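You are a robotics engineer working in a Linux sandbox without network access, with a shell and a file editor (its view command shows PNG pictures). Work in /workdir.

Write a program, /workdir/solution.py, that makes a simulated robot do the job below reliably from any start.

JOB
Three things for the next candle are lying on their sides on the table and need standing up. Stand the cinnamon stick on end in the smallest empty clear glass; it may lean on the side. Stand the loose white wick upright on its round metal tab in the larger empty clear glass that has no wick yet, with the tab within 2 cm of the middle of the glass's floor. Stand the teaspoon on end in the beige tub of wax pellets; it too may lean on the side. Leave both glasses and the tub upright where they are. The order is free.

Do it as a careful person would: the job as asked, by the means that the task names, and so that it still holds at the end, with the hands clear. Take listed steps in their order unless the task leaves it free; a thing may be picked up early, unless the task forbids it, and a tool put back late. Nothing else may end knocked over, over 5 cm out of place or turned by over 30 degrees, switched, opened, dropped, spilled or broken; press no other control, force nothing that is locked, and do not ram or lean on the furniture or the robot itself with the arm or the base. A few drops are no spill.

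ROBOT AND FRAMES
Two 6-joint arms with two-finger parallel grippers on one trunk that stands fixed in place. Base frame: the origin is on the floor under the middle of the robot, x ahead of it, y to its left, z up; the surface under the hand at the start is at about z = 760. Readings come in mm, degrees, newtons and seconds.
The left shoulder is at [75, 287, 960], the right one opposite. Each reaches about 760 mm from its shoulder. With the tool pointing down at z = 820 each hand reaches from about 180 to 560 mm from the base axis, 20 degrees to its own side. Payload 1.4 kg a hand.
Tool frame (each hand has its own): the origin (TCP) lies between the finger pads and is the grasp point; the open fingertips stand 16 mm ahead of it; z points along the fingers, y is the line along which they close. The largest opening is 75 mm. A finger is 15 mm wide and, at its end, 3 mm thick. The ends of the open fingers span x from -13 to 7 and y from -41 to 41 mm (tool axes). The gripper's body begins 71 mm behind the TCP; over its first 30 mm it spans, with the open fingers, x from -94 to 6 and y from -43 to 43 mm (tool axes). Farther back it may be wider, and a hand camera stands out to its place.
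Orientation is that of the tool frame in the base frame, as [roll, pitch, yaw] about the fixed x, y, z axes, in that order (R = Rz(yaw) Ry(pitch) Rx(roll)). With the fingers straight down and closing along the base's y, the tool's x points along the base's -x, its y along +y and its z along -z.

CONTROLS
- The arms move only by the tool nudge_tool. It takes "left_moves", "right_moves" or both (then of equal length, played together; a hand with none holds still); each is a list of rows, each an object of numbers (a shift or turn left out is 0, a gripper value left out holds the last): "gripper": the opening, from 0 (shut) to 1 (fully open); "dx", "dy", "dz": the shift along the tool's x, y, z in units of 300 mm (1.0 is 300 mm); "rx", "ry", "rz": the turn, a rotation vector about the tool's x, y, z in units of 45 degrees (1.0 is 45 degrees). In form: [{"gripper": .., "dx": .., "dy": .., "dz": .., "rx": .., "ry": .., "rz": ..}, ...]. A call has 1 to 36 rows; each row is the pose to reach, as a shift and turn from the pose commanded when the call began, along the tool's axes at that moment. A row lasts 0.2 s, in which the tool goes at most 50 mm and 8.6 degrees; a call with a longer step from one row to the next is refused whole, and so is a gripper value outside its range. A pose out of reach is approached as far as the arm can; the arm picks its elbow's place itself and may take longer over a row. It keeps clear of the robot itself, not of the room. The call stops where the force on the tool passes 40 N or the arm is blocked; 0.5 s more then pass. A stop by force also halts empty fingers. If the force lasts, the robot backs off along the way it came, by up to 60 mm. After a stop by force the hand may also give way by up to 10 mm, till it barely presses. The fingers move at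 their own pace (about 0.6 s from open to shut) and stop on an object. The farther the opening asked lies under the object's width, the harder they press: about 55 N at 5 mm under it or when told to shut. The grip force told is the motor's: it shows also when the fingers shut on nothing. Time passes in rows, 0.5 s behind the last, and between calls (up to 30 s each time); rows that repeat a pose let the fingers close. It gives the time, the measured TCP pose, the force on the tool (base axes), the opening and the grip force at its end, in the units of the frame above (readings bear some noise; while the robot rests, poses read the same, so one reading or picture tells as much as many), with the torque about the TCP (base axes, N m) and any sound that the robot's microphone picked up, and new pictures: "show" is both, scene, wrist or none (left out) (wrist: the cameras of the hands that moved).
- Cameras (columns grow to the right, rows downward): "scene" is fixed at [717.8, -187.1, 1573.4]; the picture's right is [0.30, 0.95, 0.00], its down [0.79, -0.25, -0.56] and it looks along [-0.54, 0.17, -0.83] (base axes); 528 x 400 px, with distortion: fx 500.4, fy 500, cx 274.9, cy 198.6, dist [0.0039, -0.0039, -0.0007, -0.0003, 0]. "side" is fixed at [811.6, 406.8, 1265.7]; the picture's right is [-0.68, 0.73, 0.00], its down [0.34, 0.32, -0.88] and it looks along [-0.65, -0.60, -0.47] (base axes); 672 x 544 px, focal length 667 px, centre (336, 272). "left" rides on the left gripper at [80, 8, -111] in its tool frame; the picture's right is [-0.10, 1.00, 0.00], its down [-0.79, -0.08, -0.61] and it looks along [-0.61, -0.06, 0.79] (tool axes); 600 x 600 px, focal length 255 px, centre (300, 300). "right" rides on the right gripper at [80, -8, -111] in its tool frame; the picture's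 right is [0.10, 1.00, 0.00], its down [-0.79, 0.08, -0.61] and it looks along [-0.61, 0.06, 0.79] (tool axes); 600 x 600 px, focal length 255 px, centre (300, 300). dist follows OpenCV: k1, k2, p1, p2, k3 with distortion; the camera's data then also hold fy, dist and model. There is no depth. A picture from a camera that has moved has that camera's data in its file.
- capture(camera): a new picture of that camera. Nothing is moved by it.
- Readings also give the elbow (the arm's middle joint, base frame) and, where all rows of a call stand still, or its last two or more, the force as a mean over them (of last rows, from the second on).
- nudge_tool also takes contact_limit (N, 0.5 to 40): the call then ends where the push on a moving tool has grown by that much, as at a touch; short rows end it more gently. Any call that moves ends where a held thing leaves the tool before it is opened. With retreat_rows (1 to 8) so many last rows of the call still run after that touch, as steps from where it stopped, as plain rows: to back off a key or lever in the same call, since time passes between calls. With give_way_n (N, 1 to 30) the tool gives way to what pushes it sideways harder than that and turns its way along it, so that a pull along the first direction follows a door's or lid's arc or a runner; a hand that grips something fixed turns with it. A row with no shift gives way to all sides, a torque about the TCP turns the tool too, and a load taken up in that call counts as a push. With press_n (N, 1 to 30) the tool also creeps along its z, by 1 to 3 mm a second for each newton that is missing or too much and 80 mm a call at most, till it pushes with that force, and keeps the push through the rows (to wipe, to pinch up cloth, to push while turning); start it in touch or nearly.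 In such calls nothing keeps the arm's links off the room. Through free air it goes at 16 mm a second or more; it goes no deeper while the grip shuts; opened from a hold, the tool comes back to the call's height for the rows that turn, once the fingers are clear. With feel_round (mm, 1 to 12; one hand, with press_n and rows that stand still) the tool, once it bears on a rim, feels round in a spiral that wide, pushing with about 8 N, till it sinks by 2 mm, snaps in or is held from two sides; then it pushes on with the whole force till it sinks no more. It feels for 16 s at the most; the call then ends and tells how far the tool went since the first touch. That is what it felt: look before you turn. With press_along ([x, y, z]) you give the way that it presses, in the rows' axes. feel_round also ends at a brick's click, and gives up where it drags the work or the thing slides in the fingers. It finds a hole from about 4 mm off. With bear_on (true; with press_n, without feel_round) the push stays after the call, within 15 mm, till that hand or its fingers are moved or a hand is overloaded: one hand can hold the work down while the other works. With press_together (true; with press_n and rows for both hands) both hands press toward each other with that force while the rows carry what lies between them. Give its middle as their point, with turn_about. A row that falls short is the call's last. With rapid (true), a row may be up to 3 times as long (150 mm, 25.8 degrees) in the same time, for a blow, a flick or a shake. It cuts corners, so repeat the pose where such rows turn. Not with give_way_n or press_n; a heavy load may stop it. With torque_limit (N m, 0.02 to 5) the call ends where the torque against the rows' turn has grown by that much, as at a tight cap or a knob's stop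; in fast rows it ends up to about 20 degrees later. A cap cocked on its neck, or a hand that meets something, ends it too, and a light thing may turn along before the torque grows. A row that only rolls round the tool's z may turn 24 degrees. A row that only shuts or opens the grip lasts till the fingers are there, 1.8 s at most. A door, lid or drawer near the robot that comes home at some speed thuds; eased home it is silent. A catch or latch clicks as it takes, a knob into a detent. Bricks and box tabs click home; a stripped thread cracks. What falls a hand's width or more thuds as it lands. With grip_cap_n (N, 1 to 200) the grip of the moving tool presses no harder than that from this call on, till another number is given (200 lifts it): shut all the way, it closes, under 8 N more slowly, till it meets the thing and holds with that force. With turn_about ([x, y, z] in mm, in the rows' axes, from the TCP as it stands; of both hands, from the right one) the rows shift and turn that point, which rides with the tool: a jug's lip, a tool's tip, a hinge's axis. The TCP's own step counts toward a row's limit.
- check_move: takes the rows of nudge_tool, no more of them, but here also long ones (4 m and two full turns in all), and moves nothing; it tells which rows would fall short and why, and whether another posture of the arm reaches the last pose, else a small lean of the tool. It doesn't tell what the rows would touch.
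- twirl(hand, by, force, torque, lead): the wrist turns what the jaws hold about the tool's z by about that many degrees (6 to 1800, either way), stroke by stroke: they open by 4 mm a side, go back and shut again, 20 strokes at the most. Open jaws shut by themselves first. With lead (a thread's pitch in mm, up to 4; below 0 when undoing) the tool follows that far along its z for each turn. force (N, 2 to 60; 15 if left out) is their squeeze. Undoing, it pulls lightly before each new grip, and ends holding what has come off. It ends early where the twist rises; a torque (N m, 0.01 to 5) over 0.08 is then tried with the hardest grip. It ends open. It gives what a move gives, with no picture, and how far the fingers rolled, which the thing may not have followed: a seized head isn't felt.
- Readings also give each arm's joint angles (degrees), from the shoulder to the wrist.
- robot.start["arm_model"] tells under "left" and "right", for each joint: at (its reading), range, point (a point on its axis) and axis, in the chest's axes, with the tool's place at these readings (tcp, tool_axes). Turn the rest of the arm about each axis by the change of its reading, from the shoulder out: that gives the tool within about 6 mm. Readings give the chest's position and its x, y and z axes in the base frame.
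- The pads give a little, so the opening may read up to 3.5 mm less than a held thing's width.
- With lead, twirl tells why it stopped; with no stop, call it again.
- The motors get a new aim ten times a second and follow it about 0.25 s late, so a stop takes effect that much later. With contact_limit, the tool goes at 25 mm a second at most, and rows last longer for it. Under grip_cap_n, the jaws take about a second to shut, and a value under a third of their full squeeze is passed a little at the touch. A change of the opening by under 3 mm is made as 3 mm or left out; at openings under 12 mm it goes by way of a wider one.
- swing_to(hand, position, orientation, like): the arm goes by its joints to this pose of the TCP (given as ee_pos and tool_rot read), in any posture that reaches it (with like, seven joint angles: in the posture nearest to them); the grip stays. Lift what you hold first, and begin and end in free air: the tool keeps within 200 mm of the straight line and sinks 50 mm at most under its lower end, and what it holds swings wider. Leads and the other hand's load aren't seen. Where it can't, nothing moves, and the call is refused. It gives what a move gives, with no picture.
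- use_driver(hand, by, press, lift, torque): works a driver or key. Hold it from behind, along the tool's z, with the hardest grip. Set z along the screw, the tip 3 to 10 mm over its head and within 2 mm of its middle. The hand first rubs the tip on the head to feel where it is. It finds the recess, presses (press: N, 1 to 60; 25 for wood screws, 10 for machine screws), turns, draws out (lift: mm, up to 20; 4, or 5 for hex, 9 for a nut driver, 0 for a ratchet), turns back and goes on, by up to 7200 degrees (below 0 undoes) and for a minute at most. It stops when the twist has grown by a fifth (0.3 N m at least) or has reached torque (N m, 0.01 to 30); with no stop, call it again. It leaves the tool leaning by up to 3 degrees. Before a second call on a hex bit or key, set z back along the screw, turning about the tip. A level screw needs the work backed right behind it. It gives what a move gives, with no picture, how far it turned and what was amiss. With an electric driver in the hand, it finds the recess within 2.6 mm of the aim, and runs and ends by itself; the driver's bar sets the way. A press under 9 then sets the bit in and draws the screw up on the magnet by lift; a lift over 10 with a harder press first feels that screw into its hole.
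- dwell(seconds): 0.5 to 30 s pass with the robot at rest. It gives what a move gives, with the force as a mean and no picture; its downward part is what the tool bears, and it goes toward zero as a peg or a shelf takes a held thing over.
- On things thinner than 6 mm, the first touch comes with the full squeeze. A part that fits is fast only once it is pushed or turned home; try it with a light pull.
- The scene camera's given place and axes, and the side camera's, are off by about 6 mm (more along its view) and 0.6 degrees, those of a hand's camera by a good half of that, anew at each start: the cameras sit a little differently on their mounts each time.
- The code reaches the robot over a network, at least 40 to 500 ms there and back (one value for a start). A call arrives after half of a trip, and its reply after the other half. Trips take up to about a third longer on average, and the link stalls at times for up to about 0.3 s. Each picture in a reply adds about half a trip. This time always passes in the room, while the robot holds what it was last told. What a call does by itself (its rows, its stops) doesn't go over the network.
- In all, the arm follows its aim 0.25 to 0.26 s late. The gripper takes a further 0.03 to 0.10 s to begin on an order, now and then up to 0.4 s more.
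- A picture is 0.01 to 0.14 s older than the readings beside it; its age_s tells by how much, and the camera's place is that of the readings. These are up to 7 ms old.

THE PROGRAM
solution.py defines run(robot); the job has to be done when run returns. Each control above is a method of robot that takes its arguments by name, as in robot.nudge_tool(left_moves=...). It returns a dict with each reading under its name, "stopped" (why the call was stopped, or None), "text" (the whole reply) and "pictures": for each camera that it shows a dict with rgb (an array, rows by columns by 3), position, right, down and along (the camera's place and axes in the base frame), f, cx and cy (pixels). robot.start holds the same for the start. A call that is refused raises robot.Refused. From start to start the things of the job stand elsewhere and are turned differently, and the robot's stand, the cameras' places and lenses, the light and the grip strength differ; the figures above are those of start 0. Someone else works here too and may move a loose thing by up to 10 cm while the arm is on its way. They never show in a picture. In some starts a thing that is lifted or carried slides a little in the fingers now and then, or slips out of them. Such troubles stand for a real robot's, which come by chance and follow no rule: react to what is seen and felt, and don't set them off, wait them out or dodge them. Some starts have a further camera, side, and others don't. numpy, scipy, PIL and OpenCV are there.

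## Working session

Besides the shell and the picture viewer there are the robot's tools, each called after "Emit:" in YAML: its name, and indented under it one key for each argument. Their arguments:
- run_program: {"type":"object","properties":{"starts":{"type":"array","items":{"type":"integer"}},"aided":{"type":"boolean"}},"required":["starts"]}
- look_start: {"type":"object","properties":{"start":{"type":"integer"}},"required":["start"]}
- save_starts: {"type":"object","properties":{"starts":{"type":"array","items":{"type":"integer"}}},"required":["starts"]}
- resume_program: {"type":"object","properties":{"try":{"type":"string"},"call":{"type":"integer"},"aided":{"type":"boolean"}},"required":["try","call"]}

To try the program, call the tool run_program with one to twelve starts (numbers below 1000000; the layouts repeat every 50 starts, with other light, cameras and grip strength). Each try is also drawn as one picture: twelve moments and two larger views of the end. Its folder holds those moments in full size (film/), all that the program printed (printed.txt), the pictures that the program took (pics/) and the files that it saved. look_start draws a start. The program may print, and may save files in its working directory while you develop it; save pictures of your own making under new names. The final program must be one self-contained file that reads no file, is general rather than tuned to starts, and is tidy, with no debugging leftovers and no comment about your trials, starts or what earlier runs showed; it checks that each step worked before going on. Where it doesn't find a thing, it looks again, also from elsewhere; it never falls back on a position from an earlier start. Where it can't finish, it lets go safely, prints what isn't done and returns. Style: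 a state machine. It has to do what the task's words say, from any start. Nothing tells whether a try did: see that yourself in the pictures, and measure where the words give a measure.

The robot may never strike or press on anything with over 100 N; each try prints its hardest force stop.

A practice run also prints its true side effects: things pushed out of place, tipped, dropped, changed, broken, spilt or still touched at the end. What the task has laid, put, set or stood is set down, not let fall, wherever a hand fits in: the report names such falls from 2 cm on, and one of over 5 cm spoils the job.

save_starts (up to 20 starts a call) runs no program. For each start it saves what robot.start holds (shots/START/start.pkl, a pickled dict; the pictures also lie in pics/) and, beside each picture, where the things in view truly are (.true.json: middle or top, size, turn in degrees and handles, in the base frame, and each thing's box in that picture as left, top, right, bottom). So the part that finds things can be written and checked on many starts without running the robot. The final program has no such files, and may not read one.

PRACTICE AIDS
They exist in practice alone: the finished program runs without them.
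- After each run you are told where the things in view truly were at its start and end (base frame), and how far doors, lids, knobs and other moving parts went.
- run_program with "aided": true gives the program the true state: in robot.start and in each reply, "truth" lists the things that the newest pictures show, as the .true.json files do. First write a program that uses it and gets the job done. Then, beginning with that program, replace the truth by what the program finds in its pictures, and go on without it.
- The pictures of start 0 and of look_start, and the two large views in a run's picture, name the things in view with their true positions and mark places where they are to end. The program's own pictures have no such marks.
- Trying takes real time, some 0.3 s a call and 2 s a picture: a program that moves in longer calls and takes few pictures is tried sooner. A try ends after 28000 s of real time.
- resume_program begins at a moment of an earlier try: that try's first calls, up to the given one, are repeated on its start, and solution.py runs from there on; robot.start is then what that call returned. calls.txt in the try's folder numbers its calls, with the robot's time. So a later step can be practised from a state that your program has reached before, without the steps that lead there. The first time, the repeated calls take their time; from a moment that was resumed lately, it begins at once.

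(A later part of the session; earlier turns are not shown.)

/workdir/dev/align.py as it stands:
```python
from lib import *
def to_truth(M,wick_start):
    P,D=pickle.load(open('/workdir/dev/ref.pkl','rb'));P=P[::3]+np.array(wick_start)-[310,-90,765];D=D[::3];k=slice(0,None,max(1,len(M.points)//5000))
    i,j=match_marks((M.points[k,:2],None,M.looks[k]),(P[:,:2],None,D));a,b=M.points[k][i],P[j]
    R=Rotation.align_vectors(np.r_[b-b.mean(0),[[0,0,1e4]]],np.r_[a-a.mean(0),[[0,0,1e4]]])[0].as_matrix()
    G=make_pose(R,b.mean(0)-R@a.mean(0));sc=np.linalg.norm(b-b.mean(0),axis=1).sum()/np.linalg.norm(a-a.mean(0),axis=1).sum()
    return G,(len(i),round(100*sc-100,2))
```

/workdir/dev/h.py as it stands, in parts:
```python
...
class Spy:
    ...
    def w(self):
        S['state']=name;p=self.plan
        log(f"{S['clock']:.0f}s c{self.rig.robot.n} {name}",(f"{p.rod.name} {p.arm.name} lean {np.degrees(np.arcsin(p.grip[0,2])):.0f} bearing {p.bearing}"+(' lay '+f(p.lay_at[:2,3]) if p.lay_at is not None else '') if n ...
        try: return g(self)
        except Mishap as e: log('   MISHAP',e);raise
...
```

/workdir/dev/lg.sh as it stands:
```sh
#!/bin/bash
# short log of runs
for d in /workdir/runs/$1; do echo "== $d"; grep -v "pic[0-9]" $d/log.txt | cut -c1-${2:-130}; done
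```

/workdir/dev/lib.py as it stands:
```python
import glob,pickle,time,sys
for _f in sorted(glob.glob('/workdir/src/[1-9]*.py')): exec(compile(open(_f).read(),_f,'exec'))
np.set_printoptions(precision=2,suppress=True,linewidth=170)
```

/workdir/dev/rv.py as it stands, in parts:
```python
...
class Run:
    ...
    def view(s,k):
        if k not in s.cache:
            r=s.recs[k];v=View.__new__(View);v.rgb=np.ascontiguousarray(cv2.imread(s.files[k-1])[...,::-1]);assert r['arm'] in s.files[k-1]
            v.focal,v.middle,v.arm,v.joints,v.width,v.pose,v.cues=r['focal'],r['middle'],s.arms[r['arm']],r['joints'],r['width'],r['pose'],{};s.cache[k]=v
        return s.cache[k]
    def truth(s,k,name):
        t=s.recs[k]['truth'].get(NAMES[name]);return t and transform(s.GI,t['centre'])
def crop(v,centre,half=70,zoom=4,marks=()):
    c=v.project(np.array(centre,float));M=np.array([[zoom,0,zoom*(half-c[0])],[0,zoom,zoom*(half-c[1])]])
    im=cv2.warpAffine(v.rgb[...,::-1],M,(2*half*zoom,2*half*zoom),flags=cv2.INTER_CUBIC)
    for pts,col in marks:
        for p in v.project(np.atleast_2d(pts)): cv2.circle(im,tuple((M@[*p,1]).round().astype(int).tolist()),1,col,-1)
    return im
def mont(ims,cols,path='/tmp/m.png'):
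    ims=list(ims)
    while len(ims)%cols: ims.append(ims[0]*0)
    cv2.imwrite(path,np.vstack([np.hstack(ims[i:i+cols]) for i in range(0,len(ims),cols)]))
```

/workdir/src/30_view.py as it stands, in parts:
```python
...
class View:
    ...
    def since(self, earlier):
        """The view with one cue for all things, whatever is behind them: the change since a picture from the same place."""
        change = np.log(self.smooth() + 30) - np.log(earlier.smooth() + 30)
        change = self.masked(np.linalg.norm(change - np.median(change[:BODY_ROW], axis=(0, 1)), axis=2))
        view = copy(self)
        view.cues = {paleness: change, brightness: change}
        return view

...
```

Emit:
run_program:
  starts: [10,14,15,16]
  aided: true

```text
start 10: the program ran to its end; ended at 766 s after 388 calls; force stops 0; side effects: none; picture: runs/011_start10/film.png
truly, at the start (base frame, mm): cinnamon stick middle [318.0, 38.0, 765.0], turned -104.0 degrees; votive glass top [484.0, -7.0, 767.0], turned -138.0 degrees; tabbed wick middle [360.0, -40.0, 765.0], turned -90.0 degrees; middle of the spare jar's floor top [565.0, -164.0, 767.0], turned -149.0 degrees; teaspoon middle [312.0, 255.0, 767.0], turned 103.0 degrees; wax pellet tub middle [471.0, 142.0, 804.0], turned 86.0 degrees; votive glass middle [484.0, -7.0, 791.0], turned -138.0 degrees; rosewood chopstick middle [602.0, 166.0, 843.0], turned 77.0 degrees; rose petal middle [529.0, 254.0, 763.0], turned 8.0 degrees; rose petal middle [544.0, 268.0, 763.0], turned 6.0 degrees; rose petal middle [562.0, 249.0, 763.0], turned 11.0 degrees; spare jar middle [565.0, -164.0, 801.0], turned -149.0 degrees; rose petal middle [571.0, 255.0, 763.0], turned -80.0 degrees; amber candle jar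 middle [609.0, 143.0, 817.0], turned -90.0 degrees; rose petal middle [587.0, 248.0, 763.0], turned -57.0 degrees; rose petal middle [621.0, 207.0, 762.0], turned 7.0 degrees
truly, at the end (base frame, mm): cinnamon stick middle [482.0, -4.0, 809.0], turned 152.0 degrees; votive glass top [478.0, -1.0, 767.0], turned -136.0 degrees; tabbed wick middle [570.0, -163.0, 827.0], turned 21.0 degrees; middle of the spare jar's floor top [565.0, -164.0, 767.0], turned -149.0 degrees; teaspoon middle [478.0, 147.0, 851.0], turned 143.0 degrees; wax tub top [471.0, 150.0, 764.0], turned 87.0 degrees; wax pellet tub middle [471.0, 150.0, 804.0], turned 87.0 degrees; rose petal middle [529.0, 254.0, 763.0], turned 8.0 degrees; rose petal middle [544.0, 268.0, 763.0], turned 6.0 degrees; rosewood chopstick middle [602.0, 166.0, 843.0], turned 77.0 degrees; rose petal middle [562.0, 249.0, 763.0], turned 11.0 degrees; spare jar middle [565.0, -164.0, 801.0], turned -149.0 degrees; rose petal middle [571.0, 255.0, 763.0], turned -80.0 degrees; rose petal middle [587.0, 248.0, 763.0], turned -57.0 degrees; rose petal middle [624.0, 341.0, 763.0], turned -102.0 degrees; amber candle jar middle [609.0, 143.0, 817.0], turned -90.0 degrees
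Trouble: the cinnamon stick did not get down in the small glass
Done: standing the teaspoon in the tub.
Done: standing the cinnamon stick in the small glass.
Done: standing the wick in the larger glass.

start 14: the program ran to its end; ended at 2253 s after 674 calls; force stops 0; side effects: none; picture: runs/011_start14/film.png
truly, at the start (base frame, mm): cinnamon stick middle [330.0, 40.0, 765.0], turned -90.0 degrees; votive glass top [536.0, -45.0, 767.0], turned -146.0 degrees; tabbed wick middle [360.0, -40.0, 765.0], turned -90.0 degrees; middle of the spare jar's floor top [485.0, -181.0, 767.0], turned -6.0 degrees; teaspoon middle [353.0, 255.0, 767.0], turned -108.0 degrees; spare jar middle [485.0, -181.0, 801.0], turned -6.0 degrees; wax pellet tub middle [480.0, 160.0, 804.0], turned -90.0 degrees; votive glass middle [536.0, -45.0, 791.0], turned -146.0 degrees; rose petal middle [529.0, 254.0, 763.0], turned 8.0 degrees; rosewood chopstick middle [602.0, 166.0, 843.0], turned 77.0 degrees; rose petal middle [544.0, 268.0, 763.0], turned 6.0 degrees; rose petal middle [562.0, 249.0, 763.0], turned 11.0 degrees; rose petal middle [571.0, 255.0, 763.0], turned -80.0 degrees; amber candle jar middle [609.0, 143.0, 817.0], turned -90.0 degrees; rose petal middle [587.0, 248.0, 763.0], turned -57.0 degrees; rose petal middle [621.0, 207.0, 762.0], turned 7.0 degrees
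truly, at the end (base frame, mm): cinnamon stick middle [533.0, -42.0, 809.0], turned 141.0 degrees; votive glass top [535.0, -45.0, 767.0], turned -146.0 degrees; tabbed wick middle [360.0, -40.0, 765.0], turned -90.0 degrees; middle of the spare jar's floor top [485.0, -181.0, 767.0], turned -6.0 degrees; teaspoon middle [486.0, 141.0, 842.0], turned 106.0 degrees; spare jar middle [485.0, -181.0, 801.0], turned -6.0 degrees; votive glass middle [535.0, -45.0, 791.0], turned -146.0 degrees; wax pellet tub middle [480.0, 160.0, 804.0], turned -90.0 degrees; rose petal middle [529.0, 254.0, 763.0], turned 8.0 degrees; rose petal middle [544.0, 268.0, 763.0], turned 6.0 degrees; rosewood chopstick middle [602.0, 166.0, 843.0], turned 77.0 degrees; rose petal middle [562.0, 249.0, 763.0], turned 11.0 degrees; rose petal middle [571.0, 255.0, 763.0], turned -80.0 degrees; rose petal middle [587.0, 248.0, 763.0], turned -57.0 degrees; amber candle jar middle [609.0, 143.0, 817.0], turned -90.0 degrees; rose petal middle [624.0, 341.0, 763.0], turned -102.0 degrees
Done: standing the teaspoon in the tub.
Done: standing the cinnamon stick in the small glass.
NOT DONE: standing the wick in the larger glass.

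start 15: the program ran to its end; ended at 431 s after 231 calls; force stops 0; side effects: none; picture: runs/011_start15/film.png
truly, at the start (base frame, mm): cinnamon stick middle [380.0, 90.0, 765.0], turned -90.0 degrees; votive glass top [521.0, 32.0, 767.0], turned 141.0 degrees; tabbed wick middle [410.0, 10.0, 765.0], turned -90.0 degrees; middle of the spare jar's floor top [511.0, -183.0, 767.0], turned -131.0 degrees; teaspoon middle [316.0, 314.0, 767.0], turned 70.0 degrees; wax pellet tub middle [530.0, 210.0, 804.0], turned -90.0 degrees; votive glass middle [521.0, 32.0, 791.0], turned 141.0 degrees; spare jar middle [511.0, -183.0, 801.0], turned -131.0 degrees; rose petal middle [579.0, 304.0, 763.0], turned 8.0 degrees; rosewood chopstick middle [652.0, 216.0, 843.0], turned 77.0 degrees; rose petal middle [612.0, 299.0, 763.0], turned 11.0 degrees; rose petal middle [621.0, 304.0, 763.0], turned -80.0 degrees; right table drawer middle [492.0, 150.0, 648.0], slid to 0.0 (shut 0.0, open 320.0); amber candle jar middle [659.0, 193.0, 817.0], turned -90.0 degrees; rose petal middle [637.0, 298.0, 763.0], turned -57.0 degrees; rose bud middle [701.0, 274.0, 765.0], turned -79.0 degrees
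truly, at the end (base frame, mm): cinnamon stick middle [523.0, 29.0, 809.0], turned -49.0 degrees; votive glass top [521.0, 32.0, 767.0], turned 141.0 degrees; tabbed wick middle [511.0, -187.0, 827.0], turned -59.0 degrees; middle of the spare jar's floor top [511.0, -183.0, 767.0], turned -131.0 degrees; teaspoon middle [530.0, 209.0, 839.0], turned 151.0 degrees; wax pellet tub middle [530.0, 210.0, 804.0], turned -90.0 degrees; spare jar middle [511.0, -183.0, 801.0], turned -131.0 degrees; rose petal middle [579.0, 304.0, 763.0], turned 8.0 degrees; rosewood chopstick middle [652.0, 216.0, 843.0], turned 77.0 degrees; rose petal middle [612.0, 299.0, 763.0], turned 11.0 degrees; rose petal middle [621.0, 304.0, 763.0], turned -80.0 degrees; rose petal middle [637.0, 298.0, 763.0], turned -57.0 degrees; votive glass middle [521.0, 32.0, 791.0], turned 141.0 degrees; amber candle jar middle [659.0, 193.0, 817.0], turned -90.0 degrees; rose petal middle [674.0, 391.0, 763.0], turned -102.0 degrees; rose bud middle [701.0, 274.0, 765.0], turned -79.0 degrees
truly, parts that move: right table drawer slides from 0 (shut) to 320 (open) mm: 0 at the start, 0 to 0 on the way, 0 at the end
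Done: standing the teaspoon in the tub.
Done: standing the cinnamon stick in the small glass.
Done: standing the wick in the larger glass.

start 16: the program ran to its end; ended at 1988 s after 627 calls; force stops 0; side effects: none; picture: runs/011_start16/film.png
truly, at the start (base frame, mm): cinnamon stick middle [330.0, 40.0, 765.0], turned -90.0 degrees; votive glass top [475.0, 35.0, 767.0], turned 137.0 degrees; tabbed wick middle [360.0, -40.0, 765.0], turned -90.0 degrees; middle of the spare jar's floor top [618.0, -81.0, 767.0], turned -90.0 degrees; teaspoon middle [330.0, 179.0, 767.0], turned 83.0 degrees; wax pellet tub middle [478.0, 168.0, 804.0], turned -90.0 degrees; votive glass middle [475.0, 35.0, 791.0], turned 137.0 degrees; rose petal middle [529.0, 254.0, 763.0], turned 8.0 degrees; rosewood chopstick middle [602.0, 166.0, 843.0], turned 78.0 degrees; rose petal middle [562.0, 249.0, 763.0], turned 11.0 degrees; amber candle jar middle [609.0, 143.0, 817.0], turned -90.0 degrees; rose petal middle [587.0, 248.0, 763.0], turned -57.0 degrees; right table drawer middle [442.0, 100.0, 648.0], slid to 0.0 (shut 0.0, open 320.0); spare jar middle [618.0, -81.0, 801.0], turned -90.0 degrees; rose bud middle [651.0, 225.0, 765.0], turned -79.0 degrees; rose bud middle [656.0, 236.0, 766.0], turned 105.0 degrees
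truly, at the end (base frame, mm): cinnamon stick middle [470.0, 45.0, 807.0], turned -58.0 degrees; votive glass top [475.0, 35.0, 767.0], turned 137.0 degrees; tabbed wick middle [360.0, -40.0, 765.0], turned -90.0 degrees; middle of the spare jar's floor top [618.0, -81.0, 767.0], turned -90.0 degrees; teaspoon middle [481.0, 171.0, 837.0], turned 120.0 degrees; votive glass middle [475.0, 35.0, 791.0], turned 137.0 degrees; spare jar middle [618.0, -81.0, 801.0], turned -90.0 degrees; wax pellet tub middle [477.0, 169.0, 804.0], turned -91.0 degrees; right table drawer middle [442.0, 100.0, 648.0], slid to 0.0 (shut 0.0, open 320.0); rose petal middle [529.0, 254.0, 763.0], turned 8.0 degrees; rosewood chopstick middle [602.0, 166.0, 843.0], turned 78.0 degrees; rose petal middle [562.0, 249.0, 763.0], turned 11.0 degrees; rose petal middle [587.0, 248.0, 763.0], turned -57.0 degrees; amber candle jar middle [609.0, 143.0, 817.0], turned -90.0 degrees; rose petal middle [624.0, 341.0, 763.0], turned -102.0 degrees; star anise middle [644.0, 360.0, 765.0], turned -102.0 degrees
truly, parts that move: right table drawer slides from 0 (shut) to 320 (open) mm: 0 at the start, 0 to 0 on the way, 0 at the end
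Done: standing the teaspoon in the tub.
Done: standing the cinnamon stick in the small glass.
NOT DONE: standing the wick in the larger glass.
```

```bash
cd /workdir && dev/lg.sh 011_start10 140; dev/lg.sh 011_start15 140
```

```text
== /workdir/runs/011_start10
0s c0 survey 
   tub 0.37 [470.6 140.9 760.0] err[0.7 -1.2]
   small gl 0.47 [483.8 -8.2 760.0] err[0.8 -1.4]
   larger g 0.43 [565.3 -165.6 760.0] err[1.3 -1.8]
   teaspoon 0.79 [310.6 256.4 767.0] err[-0.2 1.3 0.0] tilt 90.0 yaw 104 | true 0 103.0 [760.0, 774.0]
   cinnamon 0.85 [317.8 38.6 765.0] err[0.8 0.5 0.0] tilt 90.0 yaw 76 | true 0 -104.0 [760.0, 769.0]
   wick 0.79 [358.9 -41.5 765.0] err[-0.1 -1.6 0.0] tilt 93.3 yaw -90 | true 93 -90.0 [755.0, 774.0]
84s c38 choose 
84s c38 approach teaspoon left lean 20 bearing 290.0
   teaspoon 0.88 [310.7 256.4 767.0] err[-0.1 1.3 0.0] tilt 90.0 yaw 103 | true 0 103.0 [760.0, 774.0]
   teaspoon 0.91 [311.3 255.9 767.0] err[0.5 0.9 0.0] tilt 90.0 yaw 103 | true 0 103.0 [760.0, 774.0]
124s c44 grasp 
   touch 0.4 steps 7 miss [0.0 0.8 0.7 0.7 0.2 -0.4]
   in hand [41.4 -0.2 28.9] hold [44.8 0.0 27.8] w 7.8 t 143.0 z 861.0 tilt 1
   hand 0.82 step [1.3 2.0 -6.2] err[-0.5 3.9 0.8] tilt 83.6 yaw 102 | true 1 103.0 [862.0, 879.0]
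144s c56 carry 
155s c60 align 
   !!SLID [43.2 2.8 28.5] hold [44.8 0.0 27.8] w 7.8 t 158.1 z 957.0 tilt 94
   tub 0.23 [470.6 139.9 760.0] err[0.7 -2.3]
   hand 0.68 step [3.2 4.8 -2.0] err[0.7 1.1 -4.6] tilt 2.5 yaw -61 | true 93 -72.0 [878.0, 1018.0]
   !!SLID [43.6 -1.1 31.8] hold [48.0 -0.0 32.5] w 7.8 t 162.5 z 947.0 tilt 92
165s c67 lower 
   tub 0.22 [470.2 140.4 760.0] err[0.3 -1.8]
   hand 0.63 step [12.3 7.1 -4.3] err[1.7 -1.4 -18.9] tilt 4.4 yaw -68 | true 91 -93.0 [841.0, 981.0]
174s c73 carry 
183s c77 align 
   tub 0.26 [471.5 140.3 760.0] err[1.6 -1.9]
   hand 0.74 step [-10.9 -6.8 4.1] err[-0.3 1.1 -6.2] tilt 4.2 yaw 117 | true 86 125.0 [897.0, 1037.0]
187s c81 carry 
198s c85 align 
   tub 0.25 [470.3 139.7 760.0] err[0.5 -2.5]
   hand 0.69 step [0.4 0.6 0.0] err[0.5 0.3 -7.2] tilt 0.3 yaw 14 | true 91 -70.0 [882.0, 1022.0]
210s c94 lower 
   tub 0.24 [469.7 139.8 760.0] err[-0.1 -2.3]
   hand 0.66 step [5.4 0.7 -0.2] err[0.6 1.2 -12.0] tilt 0.3 yaw -55 | true 91 -89.0 [844.0, 983.0]
   !!SLID [43.6 1.6 28.6] hold [55.3 -0.0 34.2] w 8.1 t 248.0 z 847.0 tilt 90
   touch -2.4 steps 13 miss [0.9 -0.1 -2.4 0.0 -0.3 0.1]
249s c121 release 
   inside 0.65 n2 err[-21.7 25.2 -34.3] tilt 38.5 yaw -57 | true 88 164.0 [781.0, 922.0]
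262s c127 choose 
262s c127 approach cinnamon stick left lean 20 bearing 320.0
   cinnamon 0.81 [317.7 37.7 765.0] err[0.8 -0.4 0.0] tilt 90.0 yaw -104 | true 0 -104.0 [760.0, 769.0]
   cinnamon 0.84 [318.0 38.0 765.0] err[1.1 -0.1 0.0] tilt 90.0 yaw -104 | true 0 -104.0 [760.0, 769.0]
279s c134 grasp 
   touch 0.5 steps 7 miss [-2.1 0.5 0.6 -0.5 0.6 -0.1]
   in hand [26.7 -0.1 26.0] hold [27.2 -0.0 23.5] w 18.0 t 297.6 z 857.0 tilt 2
   hand 0.56 step [7.2 9.3 -27.7] err[-2.2 -8.8 -4.4] tilt 61.5 yaw -104 | true 2 -105.0 [861.0, 872.0]
299s c146 carry 
309s c149 align 
   small gl 0.46 [483.5 -7.3 760.0] err[0.6 -0.5]
   hand 0.64 step [-8.0 0.9 -2.7] err[2.0 -1.8 8.0] tilt 3.7 yaw -28 | true 92 -5.0 [852.0, 937.0]
320s c157 lower 
   small gl 0.23 [484.4 -5.9 760.0] err[1.5 0.9]
   hand 0.43 step [-4.3 -2.9 0.9] err[1.2 -1.2 12.9] tilt 0.9 yaw 153 | true 88 136.0 [773.0, 857.0]
   touch 11.0 steps 14 miss [3.0 -3.2 11.8 -0.7 -1.0 -0.1]
   MISHAP the cinnamon stick did not get down in the small glass
351s c179 recover 
   !!MOVED votive glass [484.0, -7.0, 791.0] -> [478.0, 0.0, 791.0] -138.0 -136.0 between 351.3 354.1
354s c180 put_back 
354s c180 lay 
   !!SLID [30.4 2.2 26.1] hold [15.0 0.0 21.4] w 18.0 t 362.2 z 1258.0 tilt 107
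   touch 1.7 steps 6 miss [1.5 -1.6 1.9 -0.1 -0.4 -0.2]
   cinnamon 0.90 [362.1 135.9 765.0] err[0.2 -0.2 0.0] tilt 90.0 yaw 74 | true 0 75.0 [760.0, 769.0]
387s c196 survey 
   !!MOVED teaspoon [478.0, 141.0, 852.0] -> [477.0, 149.0, 852.0] 170.0 175.0 between 386.6 391.1
   !!MOVED wax pellet tub [471.0, 142.0, 804.0] -> [470.0, 150.0, 804.0] 86.0 87.0 between 386.6 391.1
   tub 0.40 [469.7 149.0 760.0] err[-0.2 -1.2]
   small gl 0.53 [478.0 -1.4 760.0] err[1.0 -1.6]
   larger g 0.49 [565.3 -165.4 760.0] err[1.3 -1.7]
   inside 0.10 n16 err[126.6 -123.4 39.3] tilt 3.6 yaw -77 | true 0 75.0 [760.0, 769.0]
   cinnamon 0.89 [362.4 136.6 765.0] err[0.5 0.5 0.0] tilt 90.0 yaw 75 | true 0 75.0 [760.0, 769.0]
   wick 0.79 [358.9 -41.8 765.0] err[-0.1 -1.9 0.0] tilt 93.3 yaw -90 | true 93 -90.0 [755.0, 774.0]
473s c233 choose 
473s c233 approach cinnamon stick left lean 20 bearing 330.0
   cinnamon 0.89 [362.2 135.7 765.0] err[0.4 -0.4 0.0] tilt 90.0 yaw 75 | true 0 75.0 [760.0, 769.0]
   cinnamon 0.92 [362.1 135.7 765.0] err[0.3 -0.4 0.0] tilt 90.0 yaw 75 | true 0 75.0 [760.0, 769.0]
504s c239 grasp 
   touch 0.5 steps 7 miss [-0.7 1.3 0.7 0.6 0.1 -0.2]
   in hand [22.5 -0.1 26.2] hold [27.2 -0.0 23.5] w 18.0 t 522.9 z 855.0 tilt 3
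   hand 0.51 step [7.0 12.5 -30.2] err[3.2 11.8 -5.3] tilt 59.5 yaw 74 | true 4 74.0 [859.0, 874.0]
524s c251 carry 
   !!SLID [25.4 1.7 28.2] hold [27.2 -0.0 23.5] w 18.0 t 528.7 z 888.0 tilt 66
535s c255 align 
   small gl 0.51 [477.8 -0.8 760.0] err[0.9 -0.9]
   hand 0.47 step [3.6 9.0 -1.5] err[2.1 -1.7 -4.7] tilt 2.1 yaw -22 | true 96 -31.0 [851.0, 936.0]
549s c265 lower 
   small gl 0.37 [477.6 0.7 760.0] err[0.7 0.5]
   hand 0.44 step [-7.9 -3.7 -2.0] err[2.0 -0.5 3.7] tilt 1.6 yaw -36 | true 94 -36.0 [786.0, 870.0]
   touch 3.1 steps 5 miss [3.0 -3.0 3.3 -0.6 -0.7 -0.2]
570s c280 release 
   inside 0.44 n2 err[2.1 17.4 1.5] tilt 2.9 yaw 87 | true 90 152.0 [767.0, 851.0]
582s c286 choose 
582s c286 approach wick right lean 0 bearing 0.0 lay [380.0 -30.0]
   wick 0.86 [359.1 -40.2 765.0] err[0.1 -0.3 0.0] tilt 93.3 yaw -90 | true 93 -90.0 [755.0, 774.0]
   wick 0.91 [359.0 -40.1 765.0] err[0.1 -0.2 0.0] tilt 93.3 yaw -90 | true 93 -90.0 [755.0, 774.0]
609s c293 grasp 
   touch -0.1 steps 8 miss [1.7 1.5 0.1 0.2 -0.2 -0.1]
   in hand [15.4 -0.2 14.8] hold [15.0 0.0 13.1] w 1.2 t 632.6 z 792.0 tilt 94
   hand 0.62 step [1.7 2.9 -7.2] err[-0.4 -0.4 -2.5] tilt 86.5 yaw -90 | true 93 -98.0 [793.0, 814.0]
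634s c310 lay 
   !!SLID [19.0 0.7 13.7] hold [15.0 0.0 13.1] w 1.2 t 637.7 z 813.0 tilt 93
   touch -0.7 steps 5 miss [2.0 2.0 -0.7 0.4 -0.4 0.3]
   wick 0.89 [381.9 -32.5 765.0] err[-1.1 0.4 0.0] tilt 93.3 yaw -46 | true 93 39.0 [752.0, 777.0]
653s c321 choose 
653s c321 approach wick right lean 20 bearing 50.0
   wick 0.88 [382.4 -33.2 765.0] err[-0.5 -0.3 0.0] tilt 93.3 yaw -46 | true 93 39.0 [752.0, 777.0]
   wick 0.90 [382.8 -33.5 765.0] err[-0.1 -0.6 0.0] tilt 93.3 yaw -46 | true 93 39.0 [752.0, 777.0]
662s c327 grasp 
   touch 0.0 steps 9 miss [0.4 0.4 0.4 -0.2 -0.2 0.2]
   in hand [38.1 -0.8 32.9] hold [41.2 -0.0 31.5] w 1.7 t 689.6 z 859.0 tilt 93
   hand 0.69 step [-1.5 3.7 -18.9] err[0.1 -1.4 -2.2] tilt 74.5 yaw -46 | true 92 40.0 [857.0, 881.0]
691s c346 carry 
704s c350 align 
   !!SLID [38.9 -3.0 30.2] hold [41.2 -0.0 31.5] w 1.7 t 706.6 z 938.0 tilt 2
   larger g 0.41 [565.2 -165.6 760.0] err[1.2 -1.8]
   hand 0.88 step [-0.6 0.4 -1.5] err[0.8 -1.0 0.3] tilt 2.0 yaw 38 | true 2 21.0 [873.0, 994.0]
   !!SLID [40.4 0.8 31.8] hold [40.6 -0.0 31.9] w 1.7 t 712.3 z 933.0 tilt 1
717s c360 lower 
   larger g 0.38 [565.8 -165.5 760.0] err[1.8 -1.8]
   hand 0.76 step [0.2 -0.4 -0.1] err[-0.0 -1.2 -0.5] tilt 0.2 yaw 121 | true 0 21.0 [781.0, 902.0]
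   touch -0.9 steps 9 miss [1.9 0.8 -0.7 0.2 -1.2 0.1]
746s c380 release 
   inside 0.74 n2 err[0.4 -1.9 3.2] tilt 0.7 yaw -10 | true 1 21.0 [767.0, 887.0]
758s c386 choose 
758s c386 review 
758s c386 finish 
cpu 116.257384751
== /workdir/runs/011_start15
0s c0 survey 
   tub 0.44 [534.4 204.2 760.0] err[0.7 -1.4]
   small gl 0.51 [524.6 26.5 760.0] err[0.8 -1.1]
   larger g 0.45 [513.5 -189.3 760.0] err[0.8 -2.0]
   teaspoon 0.82 [320.5 311.8 767.0] err[0.2 1.2 0.0] tilt 90.0 yaw 71 | true 0 70.0 [760.0, 774.0]
   cinnamon 0.84 [383.6 86.6 765.0] err[0.5 0.2 0.0] tilt 90.0 yaw 90 | true 0 -90.0 [760.0, 769.0]
   wick 0.82 [412.8 4.5 765.0] err[0.1 -1.7 0.0] tilt 93.3 yaw -90 | true 93 -90.0 [755.0, 774.0]
82s c38 choose 
82s c38 approach teaspoon left lean 20 bearing 330.0
   teaspoon 0.88 [320.5 310.4 767.0] err[0.3 -0.3 0.0] tilt 90.0 yaw 70 | true 0 70.0 [760.0, 774.0]
   teaspoon 0.91 [320.9 310.6 767.0] err[0.7 -0.1 0.0] tilt 90.0 yaw 70 | true 0 70.0 [760.0, 774.0]
123s c44 grasp 
   touch -0.2 steps 7 miss [0.9 -0.9 -0.1 -0.2 -0.3 0.0]
   in hand [44.5 1.3 28.2] hold [44.8 -0.0 27.8] w 8.0 t 146.7 z 869.0 tilt 0
   hand 0.85 step [2.7 1.2 -3.5] err[0.5 1.8 0.6] tilt 86.3 yaw 69 | true 0 70.0 [868.0, 883.0]
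148s c61 carry 
160s c65 align 
   tub 0.34 [533.9 203.6 760.0] err[0.2 -2.0]
   hand 0.55 step [-0.8 2.6 -2.0] err[3.0 -0.2 1.1] tilt 2.6 yaw -26 | true 91 -38.0 [877.0, 1017.0]
172s c75 lower 
   !!SLID [45.7 -2.6 28.7] hold [44.0 -0.0 30.4] w 8.0 t 174.1 z 921.0 tilt 88
   tub 0.36 [533.8 203.7 760.0] err[0.2 -1.9]
   hand 0.57 step [0.5 1.2 -1.8] err[3.0 -0.3 0.3] tilt 1.5 yaw -33 | true 88 157.0 [835.0, 975.0]
   !!SLID [47.0 -0.5 24.5] hold [44.5 0.0 31.6] w 8.1 t 188.3 z 855.0 tilt 83
   touch -2.6 steps 16 miss [1.3 -1.2 -2.6 -0.2 -0.5 -0.0]
210s c102 release 
   inside 0.68 n2 err[22.1 -21.1 -7.8] tilt 17.5 yaw -80 | true 80 152.0 [769.0, 909.0]
222s c108 choose 
222s c108 approach cinnamon stick left lean 20 bearing 310.0
   cinnamon 0.80 [383.2 86.0 765.0] err[0.1 -0.4 0.0] tilt 90.0 yaw -90 | true 0 -90.0 [760.0, 769.0]
   cinnamon 0.85 [382.9 86.1 765.0] err[-0.2 -0.3 0.0] tilt 90.0 yaw -90 | true 0 -90.0 [760.0, 769.0]
238s c115 grasp 
   touch 0.6 steps 7 miss [-1.2 -1.0 0.8 -0.7 0.3 -0.2]
   !!MOVED cinnamon stick [380.0, 90.0, 765.0] -> [383.0, 89.0, 765.0] -90.0 -89.0 between 249.9 252.7
   in hand [25.2 0.2 24.9] hold [27.2 0.0 23.5] w 18.1 t 255.8 z 858.0 tilt 3
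   hand 0.50 step [-1.1 0.3 19.4] err[0.0 -0.9 1.5] tilt 108.8 yaw -90 | true 2 -89.0 [861.0, 873.0]
257s c127 carry 
268s c130 align 
   small gl 0.40 [524.7 25.6 760.0] err[0.9 -2.1]
   hand 0.66 step [2.6 1.6 -0.5] err[0.0 0.1 -4.6] tilt 1.2 yaw -28 | true 92 -52.0 [854.0, 938.0]
283s c142 lower 
   small gl 0.27 [524.5 25.8 760.0] err[0.7 -1.9]
   hand 0.54 step [1.0 2.3 0.3] err[0.1 -0.0 -5.2] tilt 0.8 yaw 158 | true 90 -113.0 [782.0, 867.0]
   touch -3.2 steps 8 miss [0.4 0.3 -3.2 -0.0 -0.1 0.0]
313s c165 release 
   inside 0.38 n2 err[8.9 15.0 0.8] tilt 1.2 yaw -154 | true 90 -49.0 [767.0, 851.0]
325s c171 choose 
325s c171 approach wick left lean 20 bearing 300.0
   wick 0.88 [413.0 5.3 765.0] err[0.3 -0.9 0.0] tilt 93.3 yaw -90 | true 93 -90.0 [755.0, 774.0]
   wick 0.87 [412.8 4.9 765.0] err[0.1 -1.3 0.0] tilt 93.3 yaw -90 | true 93 -90.0 [755.0, 774.0]
342s c178 grasp 
   touch 0.4 steps 7 miss [-1.2 -0.5 0.6 -0.8 0.3 -0.1]
   !!MOVED tabbed wick [410.0, 10.0, 765.0] -> [415.0, 9.0, 765.0] -90.0 -96.0 between 354.8 357.8
   in hand [38.3 -0.9 32.9] hold [41.2 0.0 31.5] w 1.3 t 360.9 z 854.0 tilt 91
   hand 0.65 step [13.3 -0.4 12.5] err[-0.0 -12.7 7.6] tilt 105.0 yaw -89 | true 91 -143.0 [859.0, 876.0]
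362s c191 carry 
373s c194 align 
   larger g 0.32 [512.4 -189.8 760.0] err[-0.3 -2.5]
   hand 0.71 step [-1.8 1.1 -2.1] err[-0.6 -0.6 0.1] tilt 1.7 yaw -72 | true 1 -59.0 [865.0, 985.0]
389s c207 lower 
   larger g 0.29 [514.4 -189.5 760.0] err[1.7 -2.2]
   hand 0.86 step [-1.1 0.0 1.1] err[0.4 -1.0 2.2] tilt 0.9 yaw 94 | true 1 -59.0 [782.0, 902.0]
   touch 1.1 steps 6 miss [0.4 -1.2 1.2 -0.8 -0.5 -0.2]
411s c223 release 
   inside 0.49 n2 err[4.6 0.5 -0.6] tilt 0.9 yaw -128 | true 0 -59.0 [767.0, 887.0]
423s c229 choose 
423s c229 review 
423s c229 finish 
cpu 57.416032313
```

```bash
cd /workdir && dev/lg.sh 011_start14 140 | head -90; dev/lg.sh 011_start16 140 | head -75;  for d in runs/011_*; do stat -c '%y %n' $d/log.txt | cut -c12-19,36-; done
```

```text
== /workdir/runs/011_start14
0s c0 survey 
   tub 0.39 [481.8 160.7 760.0] err[0.6 -1.2]
   small gl 0.47 [537.8 -44.1 760.0] err[0.9 -0.9]
   larger g 0.42 [486.6 -180.9 760.0] err[1.0 -1.7]
   teaspoon 0.81 [354.1 259.1 767.0] err[-0.3 2.0 0.0] tilt 90.0 yaw -109 | true 0 -108.0 [760.0, 774.0]
   cinnamon 0.85 [331.4 42.9 765.0] err[0.4 0.7 0.0] tilt 90.0 yaw -90 | true 0 -90.0 [760.0, 769.0]
   wick 0.75 [361.0 -39.2 765.0] err[0.1 -1.3 0.0] tilt 93.3 yaw -90 | true 93 -90.0 [755.0, 774.0]
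94s c38 choose 
94s c38 approach teaspoon left lean 20 bearing 290.0
   teaspoon 0.87 [354.6 258.5 767.0] err[0.2 1.4 0.0] tilt 90.0 yaw -109 | true 0 -108.0 [760.0, 774.0]
   !!MOVED teaspoon [353.0, 255.0, 767.0] -> [424.0, 272.0, 767.0] -108.0 -115.0 between 131.2 135.1
   teaspoon 0.78 [426.8 275.4 767.0] err[1.4 1.4 0.0] tilt 90.0 yaw -114 | true 0 -115.0 [760.0, 774.0]
135s c44 choose 
135s c44 approach teaspoon left lean 10 bearing 320.0
   teaspoon 0.89 [426.4 276.0 767.0] err[0.9 2.0 0.0] tilt 90.0 yaw -116 | true 0 -115.0 [760.0, 774.0]
   teaspoon 0.92 [426.2 275.9 767.0] err[0.8 1.9 0.0] tilt 90.0 yaw -117 | true 0 -115.0 [760.0, 774.0]
146s c50 grasp 
   touch -0.1 steps 9 miss [0.8 -0.2 0.1 0.1 -0.3 0.1]
   in hand [48.7 -1.3 19.5] hold [46.7 -0.0 19.0] w 8.1 t 177.4 z 862.0 tilt 1
   hand 0.78 step [2.0 7.4 -5.1] err[-1.2 -1.8 -6.5] tilt 85.0 yaw -117 | true 1 -117.0 [866.0, 881.0]
179s c69 carry 
192s c73 align 
   tub 0.47 [481.6 160.5 760.0] err[0.4 -1.3]
   hand 0.62 step [-0.3 -0.5 0.2] err[1.4 -1.2 1.5] tilt 0.2 yaw -130 | true 90 -61.0 [876.0, 1016.0]
208s c83 lower 
   tub 0.30 [481.6 160.5 760.0] err[0.4 -1.4]
   hand 0.68 step [15.2 1.3 -1.8] err[0.5 0.7 -14.0] tilt 1.5 yaw -52 | true 90 -36.0 [835.0, 975.0]
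218s c89 carry 
   !!SLID [47.7 1.6 17.2] hold [61.6 -0.0 19.8] w 8.1 t 224.3 z 1031.0 tilt 100
231s c94 align 
   tub 0.50 [482.3 160.6 760.0] err[1.0 -1.2]
   hand 0.65 step [0.0 0.2 1.2] err[-0.8 0.5 -14.1] tilt 1.3 yaw 126 | true 88 118.0 [891.0, 1031.0]
   !!SLID [47.7 -2.2 18.8] hold [61.6 -0.0 20.0] w 8.1 t 244.2 z 960.0 tilt 90
244s c102 lower 
   tub 0.29 [481.0 159.1 760.0] err[-0.2 -2.8]
   hand 0.59 step [-2.6 -1.5 0.3] err[-0.9 -1.0 -11.9] tilt 0.7 yaw 164 | true 89 131.0 [850.0, 989.0]
   !!SLID [47.3 1.1 14.1] hold [59.0 -0.0 18.6] w 8.1 t 258.3 z 860.0 tilt 90
   touch -2.7 steps 10 miss [1.5 0.2 -2.7 -0.0 -0.7 0.0]
275s c119 release 
   inside 0.61 n2 err[12.4 -17.4 -21.4] tilt 17.4 yaw 147 | true 84 112.0 [781.0, 922.0]
289s c125 choose 
289s c125 approach cinnamon stick left lean 0 bearing 0.0 lay [305.0 45.0]
   cinnamon 0.80 [331.0 41.1 765.0] err[-0.0 -1.1 0.0] tilt 90.0 yaw -90 | true 0 -90.0 [760.0, 769.0]
   cinnamon 0.77 [330.9 43.3 765.0] err[-0.1 1.1 0.0] tilt 90.0 yaw -90 | true 0 -90.0 [760.0, 769.0]
319s c132 grasp 
   touch -0.2 steps 8 miss [-1.2 1.6 0.1 0.5 0.2 -0.2]
   in hand [-18.5 -0.4 13.0] hold [-15.6 0.0 12.0] w 18.0 t 341.2 z 791.0 tilt 0
   hand 0.54 step [-1.5 -1.3 3.9] err[-0.3 0.8 1.7] tilt 86.0 yaw -91 | true 0 -90.0 [800.0, 810.0]
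343s c145 lay 
   touch -0.2 steps 6 miss [2.7 -2.6 -0.2 -0.4 -0.3 0.0]
   cinnamon 0.78 [308.4 41.3 765.0] err[1.4 0.1 0.0] tilt 90.0 yaw -105 | true 0 -105.0 [760.0, 769.0]
366s c158 choose 
366s c158 approach cinnamon stick left lean 20 bearing 320.0
   cinnamon 0.81 [308.2 40.6 765.0] err[1.2 -0.6 0.0] tilt 90.0 yaw -104 | true 0 -105.0 [760.0, 769.0]
   cinnamon 0.84 [308.2 40.8 765.0] err[1.2 -0.4 0.0] tilt 90.0 yaw -104 | true 0 -105.0 [760.0, 769.0]
382s c164 grasp 
   touch -0.0 steps 8 miss [-2.1 -0.1 0.1 -1.0 0.9 0.3]
   !!MOVED cinnamon stick [306.0, 39.0, 765.0] -> [309.0, 37.0, 765.0] -105.0 -103.0 between 398.9 402.1
   in hand [26.4 -1.1 25.2] hold [27.2 -0.0 23.5] w 18.3 t 405.7 z 858.0 tilt 2
   hand 0.54 step [2.3 -3.5 20.4] err[0.1 0.7 6.2] tilt 109.4 yaw -104 | true 2 -103.0 [861.0, 874.0]
407s c177 carry 
   !!SLID [26.3 2.4 27.6] hold [27.2 -0.0 23.5] w 18.0 t 414.8 z 918.0 tilt 96
419s c180 align 
   small gl 0.43 [537.3 -45.0 760.0] err[0.4 -1.8]
   hand 0.55 step [-3.2 5.6 -12.0] err[2.5 -2.2 3.0] tilt 12.7 yaw -39 | true 96 -35.0 [849.0, 934.0]
424s c184 carry 
   !!SLID [30.5 -0.1 30.0] hold [24.1 -0.0 29.1] w 18.0 t 431.4 z 898.0 tilt 82
435s c188 align 
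   small gl 0.53 [538.3 -44.3 760.0] err[1.4 -1.1]
   hand 0.61 step [4.7 2.2 0.7] err[2.0 -1.3 0.7] tilt 0.7 yaw 128 | true 83 137.0 [846.0, 931.0]
451s c198 lower 
   small gl 0.47 [538.8 -44.1 760.0] err[1.9 -0.9]
   hand 0.41 step [-0.4 -1.2 12.4] err[0.4 -1.1 1.5] tilt 12.1 yaw 140 | true 84 139.0 [781.0, 865.0]
464s c205 carry 
476s c210 align 
   small gl 0.41 [536.4 -44.2 760.0] err[0.5 -1.0]
   hand 0.58 step [11.1 2.7 -5.7] err[0.9 -1.8 -8.5] tilt 5.8 yaw -39 | true 95 -35.0 [847.0, 932.0]
482s c215 carry 
497s c220 align 
   small gl 0.46 [536.4 -44.3 760.0] err[0.5 -1.1]
   hand 0.53 step [-4.7 -2.0 -0.5] err[0.1 -0.4 -3.2] tilt 0.7 yaw -35 | true 90 78.0 [859.0, 943.0]
510s c228 lower 
   small gl 0.35 [535.8 -44.3 760.0] err[-0.1 -1.1]
   hand 0.43 step [-2.0 3.6 0.4] err[3.2 -3.4 -3.3] tilt 0.2 yaw 129 | true 89 106.0 [783.0, 868.0]
   touch -2.8 steps 9 miss [1.0 -0.7 -2.8 0.1 -0.2 0.0]
542s c248 release 
   inside 0.45 n2 err[-3.2 -14.9 2.1] tilt 0.7 yaw -101 | true 90 141.0 [767.0, 851.0]
557s c254 choose 
557s c254 approach wick left lean 6 bearing 0.0 lay [380.0 -30.0]
== /workdir/runs/011_start16
0s c0 survey 
   tub 0.40 [478.2 162.1 760.0] err[0.5 -1.3]
   small gl 0.55 [474.9 29.2 760.0] err[0.7 -1.2]
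   larger g 0.45 [618.7 -87.8 760.0] err[1.8 -1.7]
   teaspoon 0.83 [329.8 175.5 767.0] err[0.1 0.6 0.0] tilt 90.0 yaw 84 | true 0 83.0 [760.0, 774.0]
   cinnamon 0.85 [329.4 36.7 765.0] err[0.2 0.8 0.0] tilt 90.0 yaw -90 | true 0 -90.0 [760.0, 769.0]
   wick 0.77 [358.9 -45.8 765.0] err[-0.1 -1.6 0.0] tilt 93.3 yaw -90 | true 93 -90.0 [755.0, 774.0]
75s c38 choose 
75s c38 approach teaspoon left lean 10 bearing 300.0
   teaspoon 0.85 [330.1 173.6 767.0] err[0.4 -1.3 0.0] tilt 90.0 yaw 83 | true 0 83.0 [760.0, 774.0]
   teaspoon 0.87 [330.2 175.3 767.0] err[0.5 0.4 0.0] tilt 90.0 yaw 83 | true 0 83.0 [760.0, 774.0]
115s c44 grasp 
   touch 0.4 steps 7 miss [1.3 -0.9 0.7 -0.3 -0.3 0.0]
   in hand [44.6 0.3 20.8] hold [46.7 0.0 19.0] w 8.1 t 135.7 z 864.0 tilt 2
   hand 0.79 step [2.2 4.8 -8.0] err[-0.1 3.0 -2.5] tilt 82.1 yaw 82 | true 1 83.0 [865.0, 880.0]
137s c61 carry 
   !!SLID [48.1 1.2 19.9] hold [46.7 0.0 19.0] w 8.1 t 147.8 z 956.0 tilt 91
148s c65 align 
   tub 0.41 [478.7 162.3 760.0] err[1.1 -1.1]
   hand 0.67 step [-0.2 -0.3 -0.4] err[-1.3 -1.8 1.3] tilt 0.7 yaw -44 | true 91 -18.0 [877.0, 1017.0]
155s c72 lower 
   tub 0.24 [478.5 161.6 760.0] err[0.8 -1.8]
   hand 0.68 step [-1.5 2.4 -2.6] err[1.0 -3.0 1.9] tilt 2.4 yaw -62 | true 90 66.0 [835.0, 975.0]
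   !!SLID [46.9 0.9 13.1] hold [45.0 -0.0 21.1] w 8.4 t 169.7 z 857.0 tilt 84
   touch -2.3 steps 15 miss [0.5 -0.9 -2.3 -0.1 -1.0 -0.3]
188s c98 release 
   inside 0.69 n2 err[4.5 19.6 -25.4] tilt 41.0 yaw -43 | true 81 118.0 [770.0, 910.0]
199s c104 choose 
199s c104 approach cinnamon stick left lean 30 bearing 310.0
   cinnamon 0.83 [328.9 35.0 765.0] err[-0.3 -0.9 0.0] tilt 90.0 yaw -90 | true 0 -90.0 [760.0, 769.0]
   cinnamon 0.85 [329.3 35.5 765.0] err[0.0 -0.4 0.0] tilt 90.0 yaw -89 | true 0 -90.0 [760.0, 769.0]
215s c111 grasp 
   touch 0.2 steps 7 miss [0.2 -0.5 0.5 -0.6 -0.0 0.1]
   in hand [23.8 -0.4 30.8] hold [24.9 0.0 28.7] w 18.0 t 235.9 z 864.0 tilt 1
   hand 0.63 step [8.4 2.7 -23.1] err[0.8 -9.3 4.5] tilt 66.6 yaw -89 | true 1 -88.0 [864.0, 875.0]
237s c128 carry 
247s c131 align 
   small gl 0.49 [475.3 28.7 760.0] err[1.1 -1.7]
   hand 0.62 step [2.5 4.8 2.0] err[1.5 -1.1 -4.6] tilt 1.7 yaw 126 | true 91 -66.0 [852.0, 936.0]
261s c144 lower 
   small gl 0.33 [476.0 30.0 760.0] err[1.8 -0.5]
   hand 0.51 step [-3.3 1.6 3.9] err[2.0 -2.7 -1.9] tilt 3.9 yaw 133 | true 93 -59.0 [785.0, 870.0]
   touch -2.4 steps 5 miss [1.4 -1.0 -2.4 -0.4 -0.6 0.1]
278s c159 release 
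   inside 0.41 n2 err[-4.4 -7.2 0.5] tilt 24.7 yaw -67 | true 113 -58.0 [767.0, 848.0]
289s c165 choose 
289s c165 approach wick left lean 0 bearing 0.0 lay [355.0 -80.0]
   wick 0.77 [359.1 -44.9 765.0] err[0.2 -0.7 0.0] tilt 93.3 yaw 89 | true 93 -90.0 [755.0, 774.0]
314s c170 choose 
314s c170 approach wick right lean 20 bearing 40.0
   wick 0.86 [359.1 -45.3 765.0] err[0.1 -1.1 0.0] tilt 93.3 yaw -90 | true 93 -90.0 [755.0, 774.0]
326s c175 choose 
326s c175 approach wick left lean 0 bearing 0.0 lay [355.0 -80.0]
   wick 0.78 [358.6 -43.8 765.0] err[-0.4 0.4 0.0] tilt 93.3 yaw 90 | true 93 -90.0 [755.0, 774.0]
353s c180 choose 
353s c180 approach wick right lean 20 bearing 40.0
   wick 0.87 [359.1 -45.3 765.0] err[0.2 -1.1 0.0] tilt 93.3 yaw -90 | true 93 -90.0 [755.0, 774.0]
365s c185 choose 
365s c185 approach wick left lean 0 bearing 0.0 lay [355.0 -80.0]
   wick 0.75 [358.7 -44.7 765.0] err[-0.3 -0.5 0.0] tilt 93.3 yaw 91 | true 93 -90.0 [755.0, 774.0]
391s c190 choose 
391s c190 approach wick right lean 20 bearing 40.0
   wick 0.88 [358.9 -45.4 765.0] err[-0.1 -1.2 0.0] tilt 93.3 yaw -90 | true 93 -90.0 [755.0, 774.0]
402s c195 choose 
402s c195 approach wick left lean 0 bearing 0.0 lay [355.0 -80.0]
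   wick 0.75 [359.1 -44.7 765.0] err[0.1 -0.5 0.0] tilt 93.3 yaw 89 | true 93 -90.0 [755.0, 774.0]
429s c200 choose 
429s c200 approach wick right lean 20 bearing 40.0
   wick 0.86 [359.2 -45.0 765.0] err[0.3 -0.8 0.0] tilt 93.3 yaw -90 | true 93 -90.0 [755.0, 774.0]
441s c205 choose 
441s c205 approach wick left lean 0 bearing 0.0 lay [355.0 -80.0]
   wick 0.75 [358.7 -44.3 765.0] err[-0.3 -0.1 0.0] tilt 93.3 yaw 90 | true 93 -90.0 [755.0, 774.0]
466s c210 choose 
466s c210 approach wick right lean 20 bearing 40.0
06:13:25 runs/011_start10/log.txt
07:08:46 runs/011_start14/log.txt
05:44:35 runs/011_start15/log.txt
06:53:55 runs/011_start16/log.txt
```

```bash
cd /workdir
cat >> dev/rv.py <<'E'
def pairs(R):
    """(k, k_before) of the watcher's pictures"""
    out=[];before=None
    for k,r in R.recs.items():
        if r['state']=='carry': before=k
        elif r['state'] in('align','lower','release') and r['arm']!=r['carrier'] and before and np.abs(r['joints']-R.recs[before]['joints']).max()<.5: out.append((k,before))
    return out
E
cat > dev/v4.py <<'E'
from rv import *
ims=[];rodn=sys.argv[1]
for name in sys.argv[2:]:
    R=Run(name)
    for k,b in pairs(R):
        r=R.recs[k]
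        if rodn not in r['rod'] or len(ims)>=24: continue
        v=R.view(k);c=R.truth(k,r['rod'])
        if c is None: continue
        ch=v.since(R.view(b)).cues[paleness];w=copy(v);w.rgb=np.repeat(np.clip(np.nan_to_num(ch)*400,0,255).astype(np.uint8)[...,None],3,2)
        im=np.hstack([crop(x,c,80,2,[(c,(0,0,255))])[:,40:-40] for x in (v,w)])
        cv2.putText(im,f"{name[-2:]}/{k} {r['state']}",(3,15),0,.5,(0,0,255),1);ims.append(im)
mont(ims[:16],4)
E
rm -f /tmp/m.png; python3 dev/v4.py spoon 011_start15 011_start14 011_start16 011_start10
```

```text
(no output)
```

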